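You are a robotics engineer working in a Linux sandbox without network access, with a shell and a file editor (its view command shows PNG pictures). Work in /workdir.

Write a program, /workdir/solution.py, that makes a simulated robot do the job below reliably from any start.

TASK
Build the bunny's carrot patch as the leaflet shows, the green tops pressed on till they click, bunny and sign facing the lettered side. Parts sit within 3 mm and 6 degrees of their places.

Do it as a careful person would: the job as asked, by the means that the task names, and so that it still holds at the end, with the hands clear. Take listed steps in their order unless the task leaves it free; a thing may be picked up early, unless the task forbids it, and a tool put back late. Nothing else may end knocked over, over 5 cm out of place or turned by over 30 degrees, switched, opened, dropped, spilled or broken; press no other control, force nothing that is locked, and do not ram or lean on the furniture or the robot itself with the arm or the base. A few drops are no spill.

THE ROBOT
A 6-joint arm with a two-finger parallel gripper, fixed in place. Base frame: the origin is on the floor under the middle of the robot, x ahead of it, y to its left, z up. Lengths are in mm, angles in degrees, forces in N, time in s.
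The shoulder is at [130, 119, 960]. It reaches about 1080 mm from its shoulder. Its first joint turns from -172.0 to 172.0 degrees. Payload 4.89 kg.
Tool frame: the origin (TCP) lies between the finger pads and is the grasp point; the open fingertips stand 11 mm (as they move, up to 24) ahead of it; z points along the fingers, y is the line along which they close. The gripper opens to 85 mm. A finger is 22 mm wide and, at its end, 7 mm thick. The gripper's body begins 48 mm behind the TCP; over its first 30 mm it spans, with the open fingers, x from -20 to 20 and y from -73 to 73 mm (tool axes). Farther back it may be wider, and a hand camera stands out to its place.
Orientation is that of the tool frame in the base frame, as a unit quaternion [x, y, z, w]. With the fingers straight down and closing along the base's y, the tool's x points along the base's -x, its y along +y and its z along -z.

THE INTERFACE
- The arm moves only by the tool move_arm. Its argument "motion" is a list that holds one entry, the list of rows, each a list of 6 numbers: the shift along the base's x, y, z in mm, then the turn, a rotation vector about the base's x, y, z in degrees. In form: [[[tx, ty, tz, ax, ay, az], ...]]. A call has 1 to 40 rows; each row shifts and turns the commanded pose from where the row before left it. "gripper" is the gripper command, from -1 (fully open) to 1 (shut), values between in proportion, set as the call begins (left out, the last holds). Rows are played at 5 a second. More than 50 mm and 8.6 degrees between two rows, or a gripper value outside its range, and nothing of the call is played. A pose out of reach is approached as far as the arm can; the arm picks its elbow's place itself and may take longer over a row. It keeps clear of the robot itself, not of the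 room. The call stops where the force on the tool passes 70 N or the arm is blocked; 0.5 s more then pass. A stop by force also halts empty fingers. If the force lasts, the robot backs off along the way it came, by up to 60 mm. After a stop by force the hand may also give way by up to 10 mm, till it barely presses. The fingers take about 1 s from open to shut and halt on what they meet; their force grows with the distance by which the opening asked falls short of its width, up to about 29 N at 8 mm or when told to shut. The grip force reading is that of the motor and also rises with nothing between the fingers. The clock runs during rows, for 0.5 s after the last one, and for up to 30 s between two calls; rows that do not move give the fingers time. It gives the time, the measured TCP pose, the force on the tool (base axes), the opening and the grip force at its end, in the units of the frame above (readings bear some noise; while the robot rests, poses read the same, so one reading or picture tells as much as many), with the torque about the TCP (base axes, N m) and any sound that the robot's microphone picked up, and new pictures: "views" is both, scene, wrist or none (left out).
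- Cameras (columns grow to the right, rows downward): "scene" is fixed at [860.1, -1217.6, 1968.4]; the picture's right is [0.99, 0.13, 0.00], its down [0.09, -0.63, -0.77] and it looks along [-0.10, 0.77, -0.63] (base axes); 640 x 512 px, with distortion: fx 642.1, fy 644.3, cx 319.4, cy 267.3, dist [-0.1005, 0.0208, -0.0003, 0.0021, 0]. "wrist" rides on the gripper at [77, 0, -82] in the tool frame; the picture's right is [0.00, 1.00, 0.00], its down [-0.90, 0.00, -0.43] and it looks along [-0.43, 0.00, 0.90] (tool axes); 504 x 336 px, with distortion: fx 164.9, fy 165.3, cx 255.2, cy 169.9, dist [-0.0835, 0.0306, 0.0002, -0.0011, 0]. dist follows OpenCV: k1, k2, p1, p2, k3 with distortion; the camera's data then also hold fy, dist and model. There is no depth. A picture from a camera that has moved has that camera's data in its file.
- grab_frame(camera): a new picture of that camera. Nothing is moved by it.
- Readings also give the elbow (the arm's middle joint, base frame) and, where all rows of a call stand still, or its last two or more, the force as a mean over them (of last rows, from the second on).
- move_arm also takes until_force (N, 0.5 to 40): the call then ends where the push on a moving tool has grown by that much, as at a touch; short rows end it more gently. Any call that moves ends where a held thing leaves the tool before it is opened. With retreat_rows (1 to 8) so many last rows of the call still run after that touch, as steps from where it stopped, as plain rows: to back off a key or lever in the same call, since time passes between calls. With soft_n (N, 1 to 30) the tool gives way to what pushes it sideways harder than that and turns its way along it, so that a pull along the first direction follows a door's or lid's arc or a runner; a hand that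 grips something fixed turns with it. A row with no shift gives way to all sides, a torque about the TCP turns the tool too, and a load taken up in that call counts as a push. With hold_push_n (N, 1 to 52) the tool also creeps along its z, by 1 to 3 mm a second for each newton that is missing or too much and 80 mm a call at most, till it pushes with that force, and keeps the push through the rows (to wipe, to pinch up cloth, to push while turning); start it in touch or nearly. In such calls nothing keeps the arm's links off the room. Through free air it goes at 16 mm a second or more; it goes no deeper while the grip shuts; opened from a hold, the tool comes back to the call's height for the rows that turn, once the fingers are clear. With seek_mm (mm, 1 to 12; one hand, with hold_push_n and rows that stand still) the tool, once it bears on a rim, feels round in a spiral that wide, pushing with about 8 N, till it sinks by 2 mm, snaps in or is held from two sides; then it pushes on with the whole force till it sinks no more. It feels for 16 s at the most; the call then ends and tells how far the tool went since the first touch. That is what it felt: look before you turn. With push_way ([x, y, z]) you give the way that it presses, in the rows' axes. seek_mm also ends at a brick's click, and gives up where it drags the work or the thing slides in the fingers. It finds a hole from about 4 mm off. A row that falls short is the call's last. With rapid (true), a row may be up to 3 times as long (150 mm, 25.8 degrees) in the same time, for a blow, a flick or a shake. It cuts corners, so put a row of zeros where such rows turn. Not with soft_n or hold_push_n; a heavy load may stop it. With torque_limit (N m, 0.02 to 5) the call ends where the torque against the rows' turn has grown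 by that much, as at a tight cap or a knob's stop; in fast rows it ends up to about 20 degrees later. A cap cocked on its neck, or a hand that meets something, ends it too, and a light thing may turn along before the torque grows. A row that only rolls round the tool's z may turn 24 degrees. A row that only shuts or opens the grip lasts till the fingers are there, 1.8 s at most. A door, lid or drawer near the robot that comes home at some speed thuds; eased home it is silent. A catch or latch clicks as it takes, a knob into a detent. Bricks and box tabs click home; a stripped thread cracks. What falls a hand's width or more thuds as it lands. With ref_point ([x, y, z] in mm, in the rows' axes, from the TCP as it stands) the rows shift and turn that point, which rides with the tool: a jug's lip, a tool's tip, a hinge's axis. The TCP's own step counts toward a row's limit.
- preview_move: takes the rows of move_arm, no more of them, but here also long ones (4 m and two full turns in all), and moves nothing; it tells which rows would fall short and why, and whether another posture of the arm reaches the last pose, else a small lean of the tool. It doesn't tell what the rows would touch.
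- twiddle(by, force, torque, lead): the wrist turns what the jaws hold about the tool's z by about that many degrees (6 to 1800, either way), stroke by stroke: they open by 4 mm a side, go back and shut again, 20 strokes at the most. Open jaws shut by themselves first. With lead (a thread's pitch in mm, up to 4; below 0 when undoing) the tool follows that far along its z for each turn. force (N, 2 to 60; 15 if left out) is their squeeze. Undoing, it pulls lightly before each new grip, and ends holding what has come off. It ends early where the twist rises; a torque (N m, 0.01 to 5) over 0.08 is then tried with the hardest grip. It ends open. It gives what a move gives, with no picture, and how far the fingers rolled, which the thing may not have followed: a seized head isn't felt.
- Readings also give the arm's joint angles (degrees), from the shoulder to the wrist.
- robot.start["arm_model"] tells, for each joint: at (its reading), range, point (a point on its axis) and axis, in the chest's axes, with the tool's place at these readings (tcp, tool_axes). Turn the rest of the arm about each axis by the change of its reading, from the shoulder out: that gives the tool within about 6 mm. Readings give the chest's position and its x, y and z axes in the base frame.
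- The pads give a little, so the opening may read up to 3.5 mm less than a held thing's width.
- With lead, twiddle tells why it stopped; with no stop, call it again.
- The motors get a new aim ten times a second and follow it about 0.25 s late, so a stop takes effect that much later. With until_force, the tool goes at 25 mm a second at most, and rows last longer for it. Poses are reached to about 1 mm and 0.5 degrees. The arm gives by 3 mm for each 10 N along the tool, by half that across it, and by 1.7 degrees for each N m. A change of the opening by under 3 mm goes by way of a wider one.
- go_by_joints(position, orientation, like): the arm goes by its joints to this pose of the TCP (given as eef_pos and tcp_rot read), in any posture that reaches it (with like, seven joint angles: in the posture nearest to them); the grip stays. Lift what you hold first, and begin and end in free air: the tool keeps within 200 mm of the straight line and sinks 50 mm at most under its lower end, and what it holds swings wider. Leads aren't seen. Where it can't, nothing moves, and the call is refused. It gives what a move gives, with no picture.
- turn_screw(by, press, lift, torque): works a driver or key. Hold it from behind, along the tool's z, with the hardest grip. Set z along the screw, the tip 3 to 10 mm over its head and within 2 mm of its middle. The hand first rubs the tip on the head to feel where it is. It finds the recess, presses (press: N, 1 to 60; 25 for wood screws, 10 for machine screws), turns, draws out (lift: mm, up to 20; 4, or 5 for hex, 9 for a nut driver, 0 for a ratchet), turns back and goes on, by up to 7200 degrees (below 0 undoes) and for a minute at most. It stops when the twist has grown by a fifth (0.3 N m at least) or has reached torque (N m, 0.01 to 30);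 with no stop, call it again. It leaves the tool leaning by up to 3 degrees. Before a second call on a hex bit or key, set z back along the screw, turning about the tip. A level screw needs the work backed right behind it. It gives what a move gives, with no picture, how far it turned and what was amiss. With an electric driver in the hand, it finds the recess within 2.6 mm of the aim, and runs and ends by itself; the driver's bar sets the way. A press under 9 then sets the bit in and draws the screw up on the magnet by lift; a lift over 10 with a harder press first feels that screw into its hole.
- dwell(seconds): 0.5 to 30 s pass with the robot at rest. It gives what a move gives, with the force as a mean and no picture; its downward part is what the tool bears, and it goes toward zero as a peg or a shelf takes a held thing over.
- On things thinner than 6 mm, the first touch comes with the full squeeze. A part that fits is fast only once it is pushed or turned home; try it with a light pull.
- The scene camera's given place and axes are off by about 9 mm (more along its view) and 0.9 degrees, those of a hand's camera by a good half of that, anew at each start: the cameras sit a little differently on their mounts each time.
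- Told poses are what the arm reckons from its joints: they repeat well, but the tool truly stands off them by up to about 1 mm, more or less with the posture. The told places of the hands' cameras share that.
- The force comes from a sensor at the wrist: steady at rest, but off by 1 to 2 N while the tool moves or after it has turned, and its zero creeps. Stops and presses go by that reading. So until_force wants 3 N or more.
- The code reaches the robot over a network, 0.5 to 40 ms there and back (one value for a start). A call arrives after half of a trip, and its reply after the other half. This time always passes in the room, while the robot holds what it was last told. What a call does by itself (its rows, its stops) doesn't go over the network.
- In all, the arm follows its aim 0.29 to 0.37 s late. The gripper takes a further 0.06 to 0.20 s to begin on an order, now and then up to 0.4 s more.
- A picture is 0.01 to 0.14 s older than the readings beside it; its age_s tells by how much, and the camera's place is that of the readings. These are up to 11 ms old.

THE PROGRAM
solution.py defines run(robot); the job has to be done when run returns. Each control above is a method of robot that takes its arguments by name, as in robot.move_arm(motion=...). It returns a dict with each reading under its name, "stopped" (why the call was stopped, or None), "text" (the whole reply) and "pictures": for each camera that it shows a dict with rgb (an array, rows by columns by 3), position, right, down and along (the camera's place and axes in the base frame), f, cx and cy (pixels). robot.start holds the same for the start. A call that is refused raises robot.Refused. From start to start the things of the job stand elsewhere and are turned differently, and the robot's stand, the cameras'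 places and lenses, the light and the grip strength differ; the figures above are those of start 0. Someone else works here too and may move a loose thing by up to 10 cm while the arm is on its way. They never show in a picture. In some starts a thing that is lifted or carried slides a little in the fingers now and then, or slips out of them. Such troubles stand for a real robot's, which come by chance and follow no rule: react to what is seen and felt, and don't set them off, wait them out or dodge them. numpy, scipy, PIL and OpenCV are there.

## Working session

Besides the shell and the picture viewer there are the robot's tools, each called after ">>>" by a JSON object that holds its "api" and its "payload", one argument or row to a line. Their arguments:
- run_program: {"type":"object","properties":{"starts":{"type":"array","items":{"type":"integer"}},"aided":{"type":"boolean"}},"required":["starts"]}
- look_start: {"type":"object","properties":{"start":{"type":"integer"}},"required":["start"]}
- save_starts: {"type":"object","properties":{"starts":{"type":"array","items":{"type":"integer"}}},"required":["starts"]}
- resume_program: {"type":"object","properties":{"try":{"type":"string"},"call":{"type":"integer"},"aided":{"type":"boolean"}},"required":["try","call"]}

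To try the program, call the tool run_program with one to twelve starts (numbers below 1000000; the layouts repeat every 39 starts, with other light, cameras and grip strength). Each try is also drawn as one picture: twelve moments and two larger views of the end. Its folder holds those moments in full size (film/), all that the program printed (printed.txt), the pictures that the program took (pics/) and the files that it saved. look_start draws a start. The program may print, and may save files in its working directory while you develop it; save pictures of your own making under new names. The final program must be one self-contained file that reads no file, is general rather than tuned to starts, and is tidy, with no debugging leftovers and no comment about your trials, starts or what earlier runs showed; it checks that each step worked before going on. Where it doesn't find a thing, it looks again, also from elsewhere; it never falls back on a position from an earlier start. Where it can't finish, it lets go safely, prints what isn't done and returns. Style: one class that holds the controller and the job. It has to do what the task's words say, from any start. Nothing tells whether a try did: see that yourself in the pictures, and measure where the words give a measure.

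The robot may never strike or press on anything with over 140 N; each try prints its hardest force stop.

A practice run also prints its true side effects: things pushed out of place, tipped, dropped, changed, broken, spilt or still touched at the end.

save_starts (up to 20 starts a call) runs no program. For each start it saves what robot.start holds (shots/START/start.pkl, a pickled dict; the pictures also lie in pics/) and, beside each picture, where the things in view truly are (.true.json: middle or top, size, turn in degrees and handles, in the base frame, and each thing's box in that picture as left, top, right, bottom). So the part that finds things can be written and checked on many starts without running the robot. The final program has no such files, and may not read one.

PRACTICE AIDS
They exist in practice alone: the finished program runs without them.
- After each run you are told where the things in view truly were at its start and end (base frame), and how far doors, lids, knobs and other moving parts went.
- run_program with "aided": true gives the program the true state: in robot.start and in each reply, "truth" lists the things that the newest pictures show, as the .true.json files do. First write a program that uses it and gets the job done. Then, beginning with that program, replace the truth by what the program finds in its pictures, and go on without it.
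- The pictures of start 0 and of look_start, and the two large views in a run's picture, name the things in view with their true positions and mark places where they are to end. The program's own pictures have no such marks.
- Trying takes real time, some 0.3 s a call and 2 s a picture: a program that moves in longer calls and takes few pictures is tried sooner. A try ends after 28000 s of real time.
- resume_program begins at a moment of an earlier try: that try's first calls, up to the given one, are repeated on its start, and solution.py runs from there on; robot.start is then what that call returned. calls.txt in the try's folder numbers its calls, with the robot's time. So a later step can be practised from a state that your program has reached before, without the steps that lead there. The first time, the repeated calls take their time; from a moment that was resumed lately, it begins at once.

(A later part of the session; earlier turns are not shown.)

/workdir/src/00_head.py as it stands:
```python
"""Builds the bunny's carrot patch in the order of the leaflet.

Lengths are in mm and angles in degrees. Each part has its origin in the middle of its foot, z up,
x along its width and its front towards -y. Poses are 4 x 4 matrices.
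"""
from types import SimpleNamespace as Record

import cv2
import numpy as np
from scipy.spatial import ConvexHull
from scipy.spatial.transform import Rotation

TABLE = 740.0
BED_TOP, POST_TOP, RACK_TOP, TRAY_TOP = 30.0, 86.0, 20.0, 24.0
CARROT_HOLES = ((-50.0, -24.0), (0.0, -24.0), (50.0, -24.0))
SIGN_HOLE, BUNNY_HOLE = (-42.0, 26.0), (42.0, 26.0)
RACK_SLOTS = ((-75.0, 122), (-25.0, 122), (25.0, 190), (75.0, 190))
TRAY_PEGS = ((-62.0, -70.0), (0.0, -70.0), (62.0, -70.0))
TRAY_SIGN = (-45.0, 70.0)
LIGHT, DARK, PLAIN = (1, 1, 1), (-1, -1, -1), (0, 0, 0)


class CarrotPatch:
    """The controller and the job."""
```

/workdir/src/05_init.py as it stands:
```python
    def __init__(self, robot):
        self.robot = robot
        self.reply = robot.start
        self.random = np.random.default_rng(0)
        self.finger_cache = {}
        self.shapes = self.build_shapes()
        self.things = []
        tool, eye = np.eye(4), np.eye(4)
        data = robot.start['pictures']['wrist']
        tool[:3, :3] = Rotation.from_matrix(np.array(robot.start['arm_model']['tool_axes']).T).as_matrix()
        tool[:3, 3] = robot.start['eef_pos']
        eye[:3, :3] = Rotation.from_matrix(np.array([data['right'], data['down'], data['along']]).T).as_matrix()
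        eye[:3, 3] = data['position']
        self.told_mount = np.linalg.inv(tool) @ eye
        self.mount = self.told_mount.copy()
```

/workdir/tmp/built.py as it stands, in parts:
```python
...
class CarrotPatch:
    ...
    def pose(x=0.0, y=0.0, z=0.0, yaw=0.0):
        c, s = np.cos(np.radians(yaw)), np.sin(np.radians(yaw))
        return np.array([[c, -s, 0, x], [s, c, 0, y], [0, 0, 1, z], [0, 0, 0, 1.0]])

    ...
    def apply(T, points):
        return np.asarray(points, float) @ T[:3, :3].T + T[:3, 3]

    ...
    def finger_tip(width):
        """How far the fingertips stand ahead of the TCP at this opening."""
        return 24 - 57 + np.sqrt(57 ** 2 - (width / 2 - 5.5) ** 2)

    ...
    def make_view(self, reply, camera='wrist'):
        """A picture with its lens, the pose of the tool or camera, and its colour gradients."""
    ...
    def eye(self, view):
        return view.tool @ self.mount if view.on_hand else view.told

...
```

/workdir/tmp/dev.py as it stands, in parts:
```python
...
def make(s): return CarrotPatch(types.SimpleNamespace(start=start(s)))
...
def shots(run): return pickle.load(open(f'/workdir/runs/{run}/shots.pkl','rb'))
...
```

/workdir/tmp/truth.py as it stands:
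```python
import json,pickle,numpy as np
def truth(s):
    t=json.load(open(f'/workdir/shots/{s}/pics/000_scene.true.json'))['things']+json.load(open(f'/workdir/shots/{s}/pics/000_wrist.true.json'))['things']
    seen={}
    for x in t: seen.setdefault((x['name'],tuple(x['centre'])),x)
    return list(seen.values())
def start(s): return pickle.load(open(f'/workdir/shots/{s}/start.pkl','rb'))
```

View /workdir/tmp/a.png

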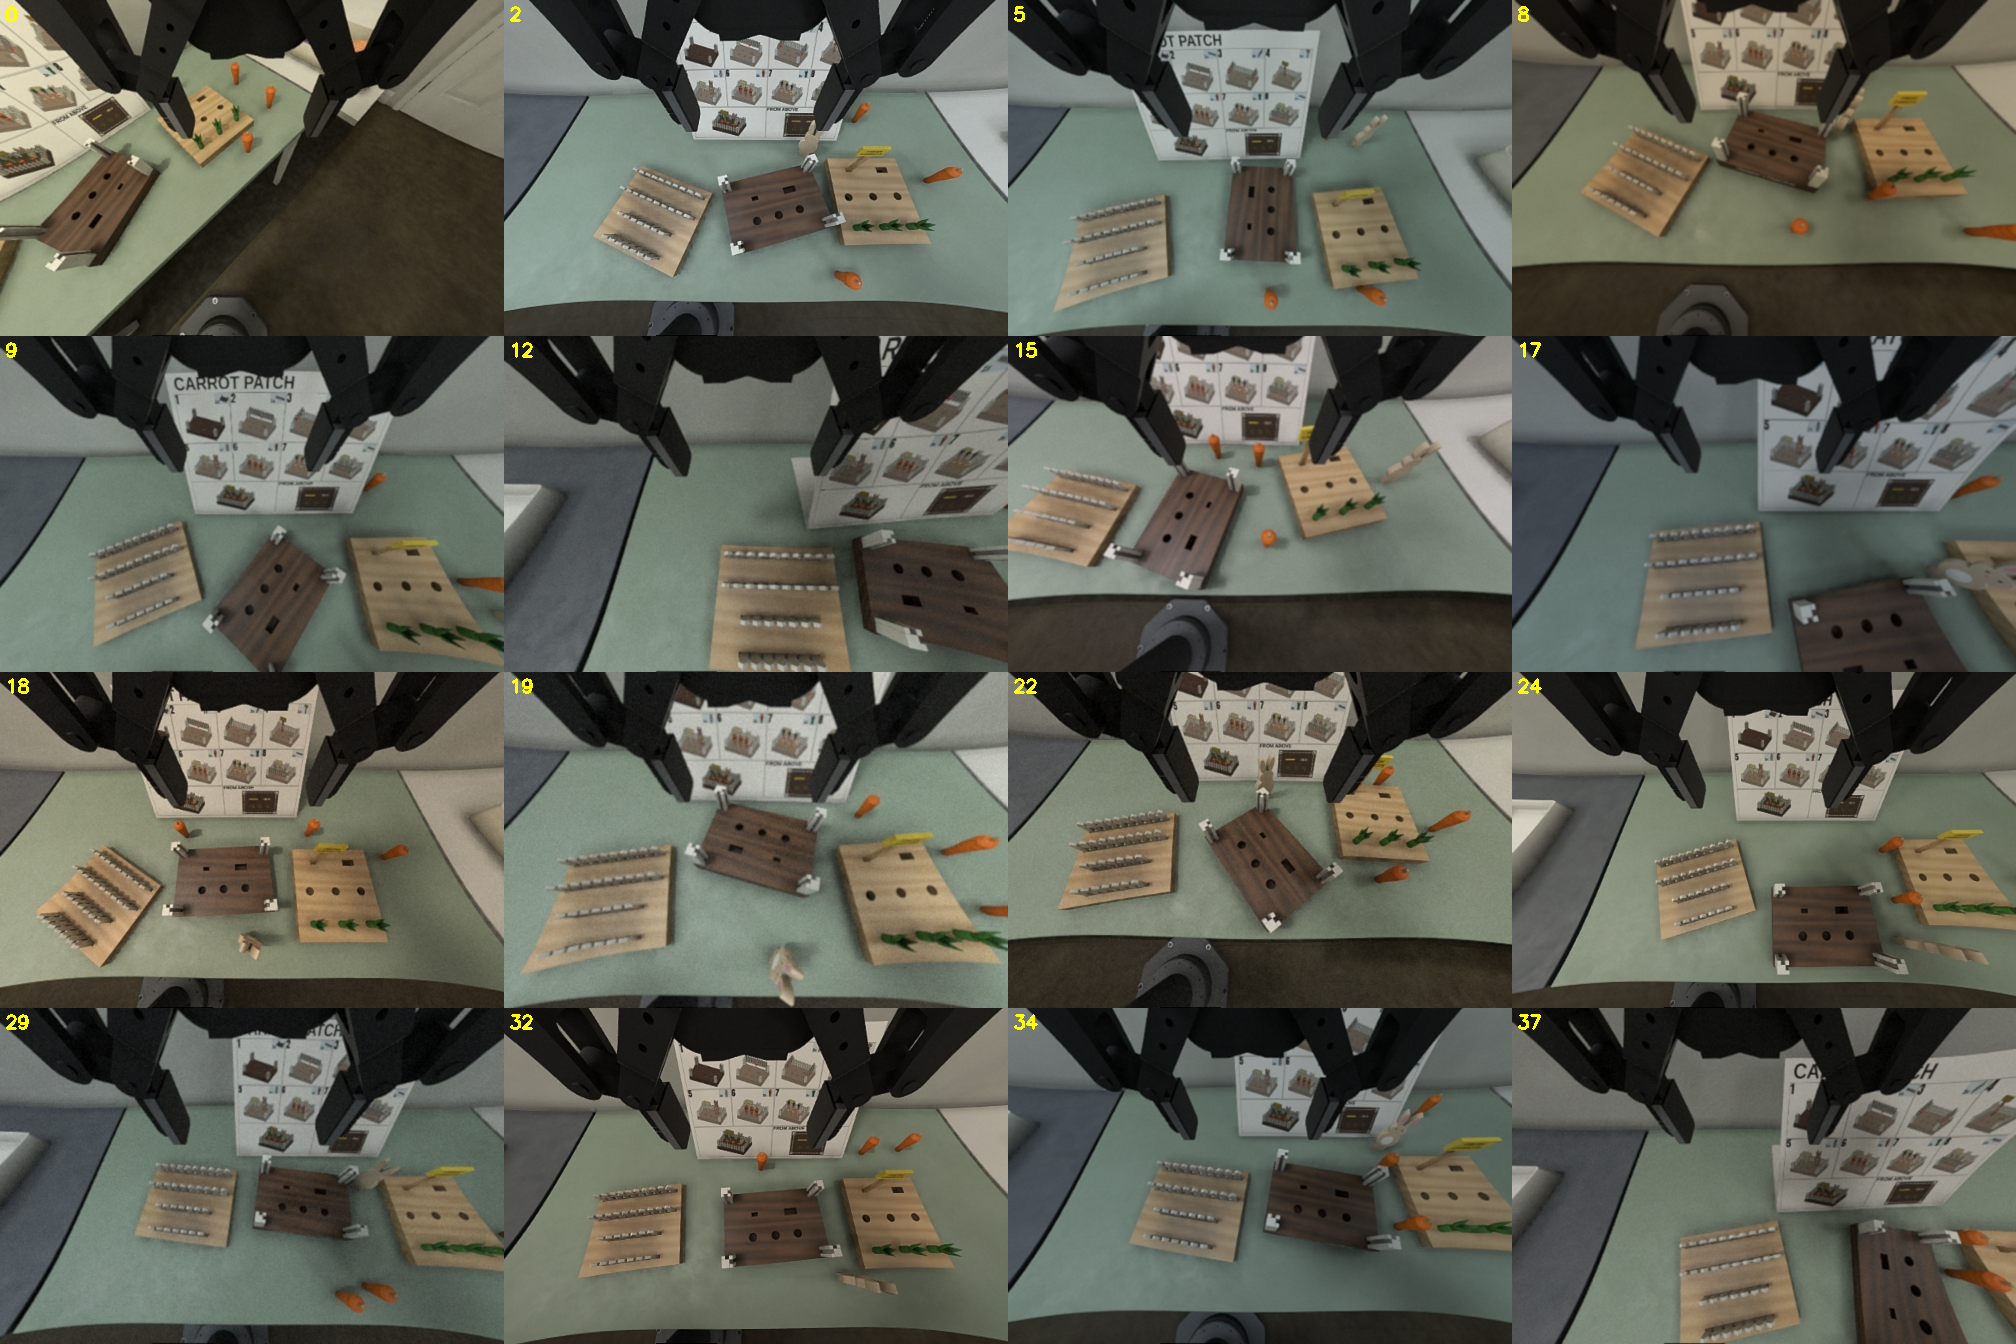

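```bash
cd /workdir; cat > src/40_arm.py <<'E'
    # ------------------------------------------------------------------ the arm

    @staticmethod
    def joints_for(tool):
        """Turn, shoulder, elbow, pitch, side lean and roll for a tool pose, and the reach to spare."""
        axis = tool[:3, 2]
        wrist = tool[:3, 3] - HAND * axis - SHOULDER
        turn = np.arctan2(wrist[1], wrist[0]) - np.arcsin(OFFSET / max(np.hypot(*wrist[:2]), OFFSET))
        out, left = np.array([np.cos(turn), np.sin(turn), 0]), np.array([-np.sin(turn), np.cos(turn), 0])
        back = np.cross(left, axis)
        back /= np.linalg.norm(back)
        u, v = (wrist + WRIST * back) @ out, wrist[2] + WRIST * back[2]
        span = np.hypot(u, v)
        elbow = np.arccos(np.clip((span ** 2 - UPPER_ARM ** 2 - FOREARM ** 2) / (2 * UPPER_ARM * FOREARM), -1, 1))
        shoulder = np.arctan2(v, u) + np.arctan2(FOREARM * np.sin(elbow), UPPER_ARM + FOREARM * np.cos(elbow))
        roll = np.arctan2(np.cross(back, tool[:3, 0]) @ axis, back @ tool[:3, 0])
        angles = turn, shoulder, elbow, np.arctan2(axis @ out, -axis[2]), np.arcsin(axis @ left), roll
        return np.degrees(angles), UPPER_ARM + FOREARM - span

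    @staticmethod
    def arm_at(joints):
        """The tool pose at these joints, and points along the wrist and forearm."""
        turn, shoulder, elbow, pitch, side, roll = np.radians(joints)
        out, left = np.array([np.cos(turn), np.sin(turn), 0]), np.array([-np.sin(turn), np.cos(turn), 0])
        up = np.array([0, 0, 1.0])
        knee = SHOULDER + UPPER_ARM * (np.cos(shoulder) * out + np.sin(shoulder) * up)
        end = knee + FOREARM * (np.cos(shoulder - elbow) * out + np.sin(shoulder - elbow) * up)
        axis = np.cos(side) * (np.sin(pitch) * out - np.cos(pitch) * up) + np.sin(side) * left
        back = -np.cos(pitch) * out - np.sin(pitch) * up
        wrist = end + OFFSET * left - WRIST * back
        across = np.cos(roll) * back + np.sin(roll) * np.cross(axis, back)
        tool = np.eye(4)
        tool[:3] = np.c_[across, np.cross(axis, across), axis, wrist + HAND * axis]
        links = [end + part * (knee - end) for part in (0.1, 0.2, 0.3)]
        links += [end + part * left for part in (-25, 15, 55, 95, OFFSET)]
        links += [wrist + part * back for part in (0, 50, 125)] + [wrist + part * axis for part in (-25, 40, 75)]
        return tool, np.array(links)

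    def reachable(self, tool, spare=SPARE_REACH):
        joints, room = self.joints_for(tool)
        return room >= spare and abs(joints[5]) < ROLL_LIMIT and abs(joints[4]) < 55 and joints[2] < 140

    def hand_spheres(self, width):
        """Spheres (x, y, z, radius) in the tool frame that cover the hand and its camera."""
        y, tip = width / 2, self.finger_tip(width)
        spheres = [(80, 0, -98, 28), (50, 0, -115, 25), (0, 0, -90, 39), (0, 0, -125, 40)]
        for side in (-1, 1):
            outline = ((y, tip), (y + 7.5, tip), (y + 11, tip - 6), (y + 14, tip - 13), (y + 14, tip - 22),
                       (y + 15, tip - 32), (y, tip - 12), (y, tip - 25))
            spheres += [(x, side * u, z, 0) for u, z in outline for x in (-11, -5.5, 0, 5.5, 11)]
            for part in np.linspace(0, 1, 4):
                spheres.append((0, side * (y + 20 + part * (40 - y)), (tip - 52) * (1 - part) - 75 * part, 15))
                spheres += [(x, side * (y + 8 + part * (8 - y)), (tip - 47) * (1 - part) - 75 * part, 10)
                            for x in (-10, 10)]
        return np.array(spheres, float)

    def clearance(self, tools, width, load=None, skip=()):
        """The least gap between the arm, with its load (kind, pose in the hand), and all known things."""
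        spheres = self.hand_spheres(width)
        spheres[:, 3] += np.clip(-0.08 * spheres[:, 2] - 2, 0, None)
        points, radii = [], []
        for tool in tools:
            links = self.arm_at(self.joints_for(tool)[0])[1]
            points += [self.apply(tool, spheres[:, :3]), links]
            radii += [spheres[:, 3], np.full(len(links), LINK_RADIUS)]
        points, radii = np.vstack(points), np.concatenate(radii)
        gap = np.min(points[:, 2] - radii) - self.table
        if load is not None:
            edges = self.shapes[load[0]].edges
            body = np.vstack([self.apply(tool @ load[1], edges[::len(edges) // 120 + 1, :3]) for tool in tools])
            points, radii = np.vstack([points, body]), np.r_[radii, np.zeros(len(body))]
        return min(gap, self.gap_to_things(points, radii, skip))

    def gap_to_things(self, points, radii, skip=()):
        gap = 60.0
        for thing in self.things:
            if thing.in_hand is None and not any(thing is other for other in skip):
                for frame, half, corner in self.shapes[thing.kind].blocks:
                    frame = thing.pose @ frame
                    q = np.abs((points - frame[:3, 3]) @ frame[:3, :3]) - half
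                    flat = np.hypot(np.maximum(q[:, 0], 0), np.maximum(q[:, 1], 0)) - corner
                    gap = min(gap, np.min(np.hypot(np.maximum(flat, 0), np.maximum(q[:, 2], 0)) - radii))
        return gap

    def within_reach(self, tool):
        """The pose, drawn in towards the base as far as the arm's length asks."""
        tool = tool.copy()
        inward = np.r_[SHOULDER[:2] - tool[:2, 3], 0]
        for _ in range(4):
            lack = SPARE_REACH + 0.5 - self.joints_for(tool)[1]
            if lack > 0:
                tool[:3, 3] += 1.1 * lack * inward / np.linalg.norm(inward)
        return tool

    def column(self, tool, load=None):
        """Poses from this one straight up, till hand and load are above all the parts."""
        points = self.hand_spheres(40)
        lowest = np.min(self.apply(tool, points[:, :3])[:, 2] - points[:, 3])
        if load is not None:
            lowest = min(lowest, self.apply(tool @ load[1], self.shapes[load[0]].edges[:, :3])[:, 2].min())
        rise = max(self.table + ABOVE_PARTS - lowest, 0.0)
        steps = [z for z in (0, 6, 12, 20, 30, 42, 56, 72, 90, 110, 135) if z < rise - 1] + [rise]
        return [self.within_reach(self.pose(z=z) @ tool) for z in steps]

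    def sweep(self, stops):
        """Tool poses one row apart along which the joints run evenly from stop to stop."""
        poses = []
        for start, goal in zip(stops, stops[1:]):
            first, last = self.joints_for(start)[0], self.joints_for(goal)[0]
            fine = [self.arm_at(first + part * (last - first))[0] for part in np.linspace(0, 1, 9)]
            steps = np.array([self.row(a, b) for a, b in zip(fine, fine[1:])])
            size = np.maximum(np.linalg.norm(steps[:, :3], axis=1) / ROW_SHIFT,
                              np.linalg.norm(steps[:, 3:], axis=1) / ROW_TURN)
            count = int(np.ceil(1.05 * 8 * size.max() + 1e-6))
            poses += [self.arm_at(first + k / count * (last - first))[0] for k in range(1, count)] + [goal]
        return poses

    def route(self, start, goal, width, load=None):
        """A free way between two poses above the parts; a higher and nearer one if need be."""
        wanted = min(25.0, self.clearance([start, goal], width, load) - 1.0)
        best, best_gap = None, 2.0
        detours = [()] + [((rise, draw),) for rise, draw in ((30, 0), (40, 60), (90, 60), (120, 140), (200, 220))]
        for detour in detours:
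            stops = [start]
            for rise, draw in detour:
                for tool in (start, goal):
                    inward = SHOULDER[:2] - tool[:2, 3]
                    radius = np.linalg.norm(inward)
                    shift = inward / radius * np.clip(radius - 380, 0, draw)
                    stops.append(self.within_reach(self.pose(*shift, rise) @ tool))
            poses = self.sweep(stops + [goal])
            gap = self.clearance(poses, width, load)
            if gap >= wanted:
                return poses
            if gap > best_gap:
                best, best_gap = poses, gap
        return best

    # ------------------------------------------------------------------ moving

    def tool(self):
        tool = np.eye(4)
        tool[:3, :3] = Rotation.from_quat(self.reply['tcp_rot']).as_matrix()
        tool[:3, 3] = self.reply['eef_pos']
        return tool

    def load(self):
        return None if self.held is None else (self.held.kind, self.held.in_hand)

    @staticmethod
    def row(start, goal):
        turn = Rotation.from_matrix(goal[:3, :3] @ start[:3, :3].T).as_rotvec(degrees=True)
        return np.r_[goal[:3, 3] - start[:3, 3], turn]

    def play(self, rows, **options):
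        self.reply = self.robot.move_arm(motion=[[[float(v) for v in row] for row in rows]], **options)
        return self.reply['stopped']

    def follow(self, poses, step=ROW_SHIFT, **options):
        """Moves through the poses. Gives the reason if the arm stopped on the way."""
        poses = list(poses)
        while poses:
            rows, last = [], self.tool()
            while poses and len(rows) < 39:
                row = self.row(last, poses[0])
                count = int(max(1, np.ceil(np.linalg.norm(row[:3]) / step), np.ceil(np.linalg.norm(row[3:]) / ROW_TURN)))
                taken = min(count, 39 - len(rows))
                rows += [row / count] * taken
                if taken == count:
                    last = poses.pop(0)
            if self.play(rows + [np.zeros(6)], **options):
                return self.reply['stopped']
        return None

    def settle(self, goal):
        """Takes out what is left between the measured pose and the goal."""
        for _ in range(3):
            row = self.row(self.tool(), goal)
            if np.linalg.norm(row[:3]) < 0.25 and np.linalg.norm(row[3:]) < 0.1:
                break
            self.follow([goal])

    def travel(self, goal):
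        """Goes above the parts to a pose that is above them too."""
        way_up = self.column(self.tool(), self.load())
        poses = self.route(way_up[-1], goal, self.reply['width'], self.load())
        if poses is None:
            raise Trouble('there is no free way for the arm')
        if self.follow(self.thinned(way_up[1:]) + poses):
            raise Trouble('the arm stopped on its way: ' + str(self.reply['stopped']))

    @staticmethod
    def thinned(poses):
        return poses[::-1][::2][::-1]

    def set_width(self, width):
        self.play([np.zeros(6)], gripper=float(np.clip(1 - 2 * width / 85, -1, 1)))

    def look(self):
        return self.make_view(self.robot.grab_frame(camera='wrist'))

E
python3 - <<'E'
p='/workdir/src/00_head.py'; s=open(p).read()
s=s.replace('''LIGHT, DARK, PLAIN = (1, 1, 1), (-1, -1, -1), (0, 0, 0)
''','''LIGHT, DARK, PLAIN = (1, 1, 1), (-1, -1, -1), (0, 0, 0)

SHOULDER = np.array([60.0, 0.0, 960.0])
UPPER_ARM, FOREARM, OFFSET, WRIST, HAND, LINK_RADIUS = 425.0, 392.25, 134.0, 100.0, 242.0, 52.0
SPARE_REACH, ROLL_LIMIT = 5.0, 168.0
ROW_SHIFT, ROW_TURN = 42.0, 8.0
ABOVE_PARTS = 160.0
DOWN = np.diag([-1.0, 1.0, -1.0, 1.0])


class Trouble(Exception):
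    """A step did not work."""
''')
open(p,'w').write(s)
p='/workdir/src/05_init.py'; s=open(p).read()
s=s.replace("        self.things = []\n","        self.things = []\n        self.held = None\n        self.table = TABLE\n")
open(p,'w').write(s)
E
cat > tmp/t9.py <<'E'
from dev import *
for s in (0,5,18,26):
    j=make(s); q,sp=j.joints_for(j.tool()); print(q,sp,j.reply['joint angles'],np.abs(j.arm_at(q)[0]-j.tool()).max())
S=shots('006_start18')
for o in S[::5]+S[-6:]:
    j.reply=o; q,sp=j.joints_for(j.tool()); print(q,round(sp),o['joint angles'],np.abs(j.arm_at(q)[0]-j.tool()).max().round(4))
E
python3 tmp/t9.py
mkdir -p tmp/tails; cat > tmp/mk.sh <<'E'
#!/bin/bash
# usage: mk.sh [tail]  -> builds solution.py
cd /workdir; cat src/*.py > solution.py; [ -n "$1" ] && cat tmp/tails/$1.py >> solution.py; python3 -m py_compile solution.py && wc -l solution.py
E
chmod +x tmp/mk.sh
cat > tmp/tails/survey.py <<'E'

import pickle,time
def run(robot):
    j=CarrotPatch(robot); out=[]
    j.follow([j.pose(z=max(0,1070-j.tool()[2,3]))@j.tool()])
    for az,r,lean in ((45,480,0),(12,480,0),(-20,480,0),(-50,520,0),(-55,680,0)):
        a=np.radians(az)
        t=time.time()
        j.travel(j.pose(60+r*np.cos(a),r*np.sin(a),1070,az)@DOWN)
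        t1=time.time()
        o=robot.grab_frame(camera='wrist'); print(list(o),o['text'],j.reply['text'],t1-t,time.time()-t1); out.append({**j.reply,**o})
    pickle.dump(out,open('shots.pkl','wb'))
E
tmp/mk.sh survey
```

```text
[-30.37  83.56  99.91   0.     0.   -30.37] 290.8454884761185 [-30.4, 6.5, 0.0, 99.9, 106.3, 90.0, -30.4] 2.842170943040401e-14
[-54.69  83.45  89.77   0.     0.   -54.69] 237.76397928486324 [-54.7, 6.6, 0.0, 89.7, 96.3, 90.0, -54.7] 2.2737367544323206e-13
[-52.87  80.48  88.97   0.     0.   -52.87] 233.76106460007406 [-52.9, 9.6, 0.0, 88.9, 98.5, 90.0, -52.9] 5.684341886080802e-14
[-102.25   88.67   99.18    0.      0.   -102.25] 286.89012927514125 [-102.3, 1.4, 0.0, 99.1, 100.5, 90.0, -102.3] 9.947598300641403e-14
[ -47.37   77.18  113.5     0.24   -0.21 -140.28] 368 [-47.3, 12.9, 0.0, 113.5, 126.6, 90.3, -140.2] 0.0
[-18.68  93.96 150.5    0.02  -0.23  10.28] 607 [-18.8, -3.9, 0.0, 150.5, 146.6, 90.2, 10.1] 0.0
[-22.47  72.15 128.83   0.14  -0.39  96.86] 463 [-22.4, 17.9, 0.0, 128.7, 146.7, 90.4, 96.8] 0.0
[-63.78  79.5  118.51   0.23   0.11 139.06] 399 [-63.8, 10.5, 0.0, 118.5, 129.3, 89.9, 139.1] 0.0
[ -65.3    76.13  123.89   -0.13    0.1  -132.05] 432 [-65.3, 13.9, 0.0, 123.9, 137.7, 89.9, -132.0] 0.0
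[-58.05  52.87  81.21   0.22   0.13 -56.91] 196 [-58.1, 37.2, 0.0, 81.1, 118.5, 89.9, -56.9] 0.0
[-70.37  56.08  91.81  -0.51  -0.06 -68.99] 248 [-70.4, 34.0, 0.0, 91.8, 125.3, 90.1, -69.0] 0.0
[-70.44  52.14  94.07   0.     0.   -69.86] 260 [-70.4, 37.9, 0.0, 94.1, 132.0, 90.0, -69.9] 0.0
[-67.18  38.19  75.85  38.65  10.85 -13.4 ] 172 [-67.2, 51.8, 0.0, 75.8, 166.3, 79.1, -13.4] 0.0
[-69.56  43.42 133.03  90.06  29.71  -0.12] 490 [-69.6, 46.7, 0.0, 133.0, 269.7, 60.3, -0.1] 0.0
[-64.27  24.74  24.11   0.1    0.23 -14.36] 18 [-64.3, 65.2, 0.0, 24.2, 89.6, 89.8, -14.4] 0.0
[-69.6   43.4  133.02  90.1   29.83  -0.18] 490 [-69.6, 46.6, 0.0, 133.0, 269.8, 60.3, -0.1] 0.0
[-69.61  43.4  133.01  90.1   29.84  -0.18] 490 [-69.6, 46.7, 0.0, 133.0, 269.7, 60.3, -0.1] 0.0
[-69.56  43.42 133.03  90.06  29.71  -0.12] 490 [-69.6, 46.7, 0.0, 133.0, 269.7, 60.3, -0.1] 0.0
[-69.45  43.32 132.96  90.04  29.39  90.09] 490 [-69.4, 46.6, 0.0, 133.0, 269.6, 60.7, 90.0] 0.0
[-69.45  43.32 132.96  90.04  29.39  90.09] 490 [-69.4, 46.6, 0.0, 133.0, 269.6, 60.7, 90.0] 0.0
662 solution.py
```

```bash
cd /workdir; sed -i 's/joints\[2\] < 140/joints[2] < 160/' src/40_arm.py; tmp/mk.sh survey
```

```text
662 solution.py
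```

>>> {"api": "run_program", "payload": {
  "starts": [0,1,6,9,10,12,17,21,22,24,31,37],
  "aided": true
}}

```text
start 0: the program ran to its end; ended at 14 s after 11 calls; force stops 0; side effects: none; picture: runs/007_start0/film.png
truly, at the start (base frame, mm): garden bed middle [587.0, 197.0, 783.0], turned 159.0 degrees; short picket fence middle [322.0, 413.0, 772.0], turned -71.0 degrees; long picket fence middle [417.0, 445.0, 772.0], turned -71.0 degrees; long picket fence middle [464.0, 461.0, 772.0], turned -71.0 degrees; wooden carrot middle [724.0, -142.0, 781.0], turned 25.0 degrees; wooden carrot middle [880.0, -207.0, 781.0], turned 69.0 degrees; wooden carrot middle [989.0, -103.0, 781.0], turned 119.0 degrees; wooden bunny middle [915.0, 122.0, 805.0], turned -40.0 degrees; carrot sign middle [834.0, 63.0, 811.0], turned -45.0 degrees; carrot top middle [724.0, -25.0, 787.0], turned -45.0 degrees; carrot top middle [768.0, -69.0, 787.0], turned -45.0 degrees; carrot top middle [812.0, -113.0, 787.0], turned -45.0 degrees; parts holder middle [817.0, -18.0, 756.0], turned -45.0 degrees
truly, at the end (base frame, mm): garden bed middle [587.0, 197.0, 783.0], turned 159.0 degrees; short picket fence middle [322.0, 413.0, 772.0], turned -71.0 degrees; short picket fence middle [370.0, 429.0, 772.0], turned -71.0 degrees; long picket fence middle [417.0, 445.0, 772.0], turned -71.0 degrees; long picket fence middle [464.0, 461.0, 772.0], turned -71.0 degrees; wooden carrot middle [724.0, -142.0, 781.0], turned 25.0 degrees; wooden carrot middle [880.0, -207.0, 781.0], turned 69.0 degrees; wooden carrot middle [989.0, -103.0, 781.0], turned 119.0 degrees; wooden bunny middle [915.0, 122.0, 805.0], turned -40.0 degrees; carrot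 sign middle [834.0, 63.0, 811.0], turned -45.0 degrees; carrot top middle [724.0, -25.0, 787.0], turned -45.0 degrees; carrot top middle [768.0, -69.0, 787.0], turned -45.0 degrees; carrot top middle [812.0, -113.0, 787.0], turned -45.0 degrees

tcp_rot: [-0.383, 0.924, 0.0, -0.001]
wrist_force: [0.3, 1.0, -1.3]
wrist_torque: [-0.1, 0.01, -0.03]
width: 85.1
grip_force: 0.0
joint angles: [28.9, -3.2, 0.0, 103.9, 100.6, 90.1, -16.2]
elbow: [36.0, -5.1, 1383.9]
joints allow a turn about the tool's z of: [190.0, -150.0]
chest position: [-0.2, -0.1, 959.9]
chest axes: [[1.0, 0.0001, 0.0], [-0.0001, 1.0, 0.0], [0.0, 0.0, 1.0]] 2.614171028137207 1.5979597568511963
['stopped', 'text', 'taken', 'truth', 'pictures'] taken clock: 7.5
eef_pos: [530.3, 99.5, 1070.2]
tcp_rot: [-0.104, 0.995, 0.0, 0.0]
wrist_force: [0.5, 0.8, -0.6]
wrist_torque: [-0.11, 0.06, -0.01]
width: 85.1
grip_force: 0.0
joint angles: [-4.2, -3.2, 0.0, 103.8, 100.6, 90.0, -16.1]
elbow: [36.9, 8.8, 1384.0]
joints allow a turn about the tool's z of: [190.0, -150.0]
chest position: [-0.1, -0.1, 959.9]
chest axes: [[1.0, -0.0001, 0.0], [0.0001, 1.0, 0.0], [0.0, 0.0, 1.0]] 1.7075743675231934 0.8144524097442627
['stopped', 'text', 'taken', 'truth', 'pictures'] taken clock: 9.8
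eef_pos: [510.8, -164.0, 1070.2]
tcp_rot: [0.173, 0.985, 0.0, 0.0]
wrist_force: [0.4, 0.2, 0.3]
wrist_torque: [-0.05, 0.08, 0.01]
width: 85.1
grip_force: 0.0
joint angles: [-36.2, -3.3, 0.0, 103.9, 100.6, 90.0, -16.3]
elbow: [44.0, 20.0, 1384.1]
joints allow a turn about the tool's z of: [190.0, -150.0]
chest position: [-0.1, -0.1, 959.9]
chest axes: [[1.0, -0.0001, 0.0], [0.0001, 1.0, 0.0], [0.0, 0.0, 1.0]] 1.6248071193695068 1.2462193965911865
['stopped', 'text', 'taken', 'truth', 'pictures'] taken clock: 12.1
eef_pos: [394.2, -399.0, 1069.8]
tcp_rot: [0.422, 0.907, -0.002, -0.001]
wrist_force: [1.0, -0.6, 1.4]
wrist_torque: [0.04, 0.15, 0.03]
width: 85.1
grip_force: 0.1
joint angles: [-64.9, 2.3, 0.0, 98.4, 100.8, 90.2, -15.0]
elbow: [74.0, -13.1, 1384.9]
joints allow a turn about the tool's z of: [190.0, -160.0]
chest position: [-0.1, -0.1, 959.9]
chest axes: [[1.0, -0.0001, 0.0], [0.0001, 1.0, 0.0], [0.0, 0.0, 1.0]] 1.6437325477600098 1.5943210124969482
['stopped', 'text', 'taken', 'truth', 'pictures'] taken clock: 14.0
eef_pos: [450.0, -556.8, 1070.7]
tcp_rot: [0.463, 0.886, 0.002, 0.002]
wrist_force: [0.5, -0.6, 1.8]
wrist_torque: [0.02, 0.09, 0.03]
width: 85.1
grip_force: 0.1
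joint angles: [-66.5, 24.3, 0.0, 70.7, 95.2, 89.7, -11.3]
elbow: [136.1, -157.8, 1346.8]
joints allow a turn about the tool's z of: [180.0, -160.0]
chest position: [-0.1, -0.1, 959.9]
chest axes: [[1.0, 0.0, 0.0001], [0.0, 1.0, 0.0], [-0.0001, 0.0, 1.0]] 1.4750797748565674 1.0393147468566895

start 1: the program ran to its end; ended at 16 s after 11 calls; force stops 0; side effects: none; picture: runs/007_start1/film.png
truly, at the start (base frame, mm): garden bed middle [617.0, -446.0, 783.0], turned -96.0 degrees; short picket fence middle [418.0, -121.0, 772.0], turned -86.0 degrees; short picket fence middle [468.0, -118.0, 772.0], turned -86.0 degrees; long picket fence middle [517.0, -115.0, 772.0], turned -86.0 degrees; long picket fence middle [567.0, -112.0, 772.0], turned -86.0 degrees; wooden carrot middle [408.0, -473.0, 781.0], turned -45.0 degrees; wooden carrot middle [409.0, -543.0, 781.0], turned -98.0 degrees; wooden carrot middle [505.0, -863.0, 781.0], turned 39.0 degrees; wooden bunny middle [723.0, -727.0, 805.0], turned 155.0 degrees; carrot sign middle [631.0, -680.0, 811.0], turned -90.0 degrees; carrot top middle [491.0, -664.0, 787.0], turned -90.0 degrees; carrot top middle [491.0, -726.0, 787.0], turned -90.0 degrees; carrot top middle [491.0, -788.0, 787.0], turned -90.0 degrees; fence holder middle [493.0, -117.0, 750.0], turned -86.0 degrees
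truly, at the end (base frame, mm): garden bed middle [617.0, -446.0, 783.0], turned -96.0 degrees; short picket fence middle [418.0, -121.0, 772.0], turned -86.0 degrees; short picket fence middle [468.0, -118.0, 772.0], turned -86.0 degrees; long picket fence middle [517.0, -115.0, 772.0], turned -86.0 degrees; long picket fence middle [567.0, -112.0, 772.0], turned -86.0 degrees; wooden carrot middle [408.0, -473.0, 781.0], turned -45.0 degrees; wooden carrot middle [409.0, -543.0, 781.0], turned -98.0 degrees; wooden carrot middle [505.0, -863.0, 781.0], turned 39.0 degrees; wooden bunny middle [723.0, -727.0, 805.0], turned 155.0 degrees; carrot sign middle [631.0, -680.0, 811.0], turned -90.0 degrees; carrot top middle [491.0, -664.0, 787.0], turned -90.0 degrees; carrot top middle [491.0, -726.0, 787.0], turned -90.0 degrees; carrot top middle [491.0, -788.0, 787.0], turned -90.0 degrees; parts holder middle [561.0, -725.0, 756.0], turned -90.0 degrees
, 1070.1]
tcp_rot: [-0.384, 0.923, 0.001, 0.0]
wrist_force: [-0.7, 0.3, -0.4]
wrist_torque: [-0.07, -0.03, 0.0]
width: 85.3
grip_force: 0.1
joint angles: [28.8, -3.4, 0.0, 104.0, 100.6, 89.9, -16.4]
elbow: [35.0, -6.1, 1383.9]
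joints allow a turn about the tool's z of: [190.0, -150.0]
chest position: [0.1, 0.1, 960.1]
chest axes: [[1.0, 0.0001, 0.0], [-0.0001, 1.0, 0.0], [0.0, 0.0, 1.0]] 3.8156633377075195 1.9361023902893066
['stopped', 'text', 'taken', 'truth', 'pictures'] taken clock: 9.2
eef_pos: [529.8, 99.6, 1070.1]
tcp_rot: [-0.105, 0.995, -0.001, -0.001]
wrist_force: [-0.1, 0.3, -0.1]
wrist_torque: [-0.04, 0.02, 0.0]
width: 85.3
grip_force: 0.0
joint angles: [-4.2, -3.1, 0.0, 103.7, 100.3, 90.1, -16.2]
elbow: [37.0, 9.0, 1383.8]
joints allow a turn about the tool's z of: [190.0, -160.0]
chest position: [0.1, 0.1, 960.1]
chest axes: [[1.0, -0.0001, 0.0], [0.0001, 1.0, 0.0], [0.0, 0.0, 1.0]] 1.6632890701293945 0.9052672386169434
['stopped', 'text', 'taken', 'truth', 'pictures'] taken clock: 11.5
eef_pos: [510.7, -164.1, 1069.9]
tcp_rot: [0.175, 0.985, 0.0, 0.003]
wrist_force: [0.3, 0.5, -0.2]
wrist_torque: [-0.07, 0.03, 0.01]
width: 85.3
grip_force: 0.0
joint angles: [-36.3, -3.5, 0.0, 104.2, 100.9, 89.9, -16.1]
elbow: [42.8, 21.0, 1384.2]
joints allow a turn about the tool's z of: [190.0, -160.0]
chest position: [0.1, 0.1, 960.1]
chest axes: [[1.0, -0.0001, 0.0], [0.0001, 1.0, 0.0], [0.0, 0.0, 1.0]] 1.6269218921661377 0.8576052188873291
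['stopped', 'text', 'taken', 'truth', 'pictures'] taken clock: 13.8
eef_pos: [394.7, -398.1, 1070.8]
tcp_rot: [0.424, 0.906, 0.0, -0.004]
wrist_force: [1.0, -0.5, 0.0]
wrist_torque: [0.07, 0.07, 0.0]
width: 85.3
grip_force: 0.1
joint angles: [-64.7, 2.6, 0.0, 97.9, 100.1, 90.3, -14.6]
elbow: [74.1, -14.1, 1384.9]
joints allow a turn about the tool's z of: [190.0, -160.0]
chest position: [0.1, 0.1, 960.1]
chest axes: [[1.0, -0.0001, 0.0], [0.0001, 1.0, 0.0], [0.0, 0.0, 1.0]] 1.61979079246521 1.4758808612823486
['stopped', 'text', 'taken', 'truth', 'pictures'] taken clock: 15.6
eef_pos: [450.2, -557.0, 1069.3]
tcp_rot: [0.459, 0.888, 0.0, 0.001]
wrist_force: [0.6, -0.5, 0.3]
wrist_torque: [0.07, 0.01, 0.01]
width: 85.3
grip_force: 0.0
joint angles: [-66.3, 24.5, 0.0, 70.7, 95.3, 90.0, -11.7]
elbow: [136.9, -159.1, 1347.0]
joints allow a turn about the tool's z of: [180.0, -160.0]
chest position: [0.1, 0.1, 960.1]
chest axes: [[1.0, -0.0001, 0.0], [0.0001, 1.0, 0.0], [0.0, 0.0, 1.0]] 1.463864803314209 1.3274555206298828

start 6: the program ran to its end; ended at 16 s after 11 calls; force stops 0; side effects: none; picture: runs/007_start6/film.png
truly, at the start (base frame, mm): garden bed middle [616.0, -219.0, 783.0], turned -179.0 degrees; short picket fence middle [586.0, 66.0, 772.0], turned -107.0 degrees; short picket fence middle [634.0, 52.0, 772.0], turned -107.0 degrees; long picket fence middle [682.0, 37.0, 772.0], turned -107.0 degrees; long picket fence middle [729.0, 22.0, 772.0], turned -107.0 degrees; wooden carrot middle [749.0, -650.0, 781.0], turned -55.0 degrees; wooden carrot middle [728.0, -723.0, 781.0], turned -105.0 degrees; wooden carrot middle [537.0, -359.0, 781.0], turned 37.0 degrees; wooden bunny middle [502.0, -694.0, 805.0], turned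 58.0 degrees; carrot sign middle [694.0, -462.0, 811.0], turned -117.0 degrees; carrot top middle [576.0, -385.0, 787.0], turned -117.0 degrees; carrot top middle [548.0, -440.0, 787.0], turned -117.0 degrees; carrot top middle [520.0, -496.0, 787.0], turned -117.0 degrees
truly, at the end (base frame, mm): garden bed middle [616.0, -219.0, 783.0], turned -179.0 degrees; short picket fence middle [586.0, 66.0, 772.0], turned -107.0 degrees; short picket fence middle [634.0, 52.0, 772.0], turned -107.0 degrees; long picket fence middle [682.0, 37.0, 772.0], turned -107.0 degrees; long picket fence middle [729.0, 22.0, 772.0], turned -107.0 degrees; wooden carrot middle [749.0, -650.0, 781.0], turned -55.0 degrees; wooden carrot middle [728.0, -723.0, 781.0], turned -105.0 degrees; wooden carrot middle [537.0, -359.0, 781.0], turned 37.0 degrees; wooden bunny middle [502.0, -694.0, 805.0], turned 58.0 degrees; carrot sign middle [694.0, -462.0, 811.0], turned -117.0 degrees; carrot top middle [576.0, -385.0, 787.0], turned -117.0 degrees; carrot top middle [548.0, -440.0, 787.0], turned -117.0 degrees; carrot top middle [520.0, -496.0, 787.0], turned -117.0 degrees; parts holder middle [611.0, -471.0, 756.0], turned -117.0 degrees
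[-0.383, 0.924, 0.002, -0.001]
wrist_force: [1.1, -0.7, 1.0]
wrist_torque: [0.15, 0.11, 0.06]
width: 85.3
grip_force: 0.1
joint angles: [28.7, -3.3, 0.0, 103.9, 100.6, 89.8, -16.4]
elbow: [35.0, -6.0, 1384.1]
joints allow a turn about the tool's z of: [190.0, -150.0]
chest position: [0.0, -0.0, 960.0]
chest axes: [[1.0, 0.0001, 0.0], [-0.0001, 1.0, 0.0], [0.0, 0.0, 1.0]] 4.477477550506592 1.643754005432129
['stopped', 'text', 'taken', 'truth', 'pictures'] taken clock: 10.1
eef_pos: [529.7, 99.5, 1069.8]
tcp_rot: [-0.105, 0.994, -0.002, 0.001]
wrist_force: [-0.5, 0.0, 0.4]
wrist_torque: [0.02, -0.08, 0.02]
width: 85.3
grip_force: 0.2
joint angles: [-4.2, -3.3, 0.0, 104.0, 100.8, 90.1, -16.3]
elbow: [35.9, 9.1, 1384.0]
joints allow a turn about the tool's z of: [190.0, -150.0]
chest position: [0.0, -0.0, 960.0]
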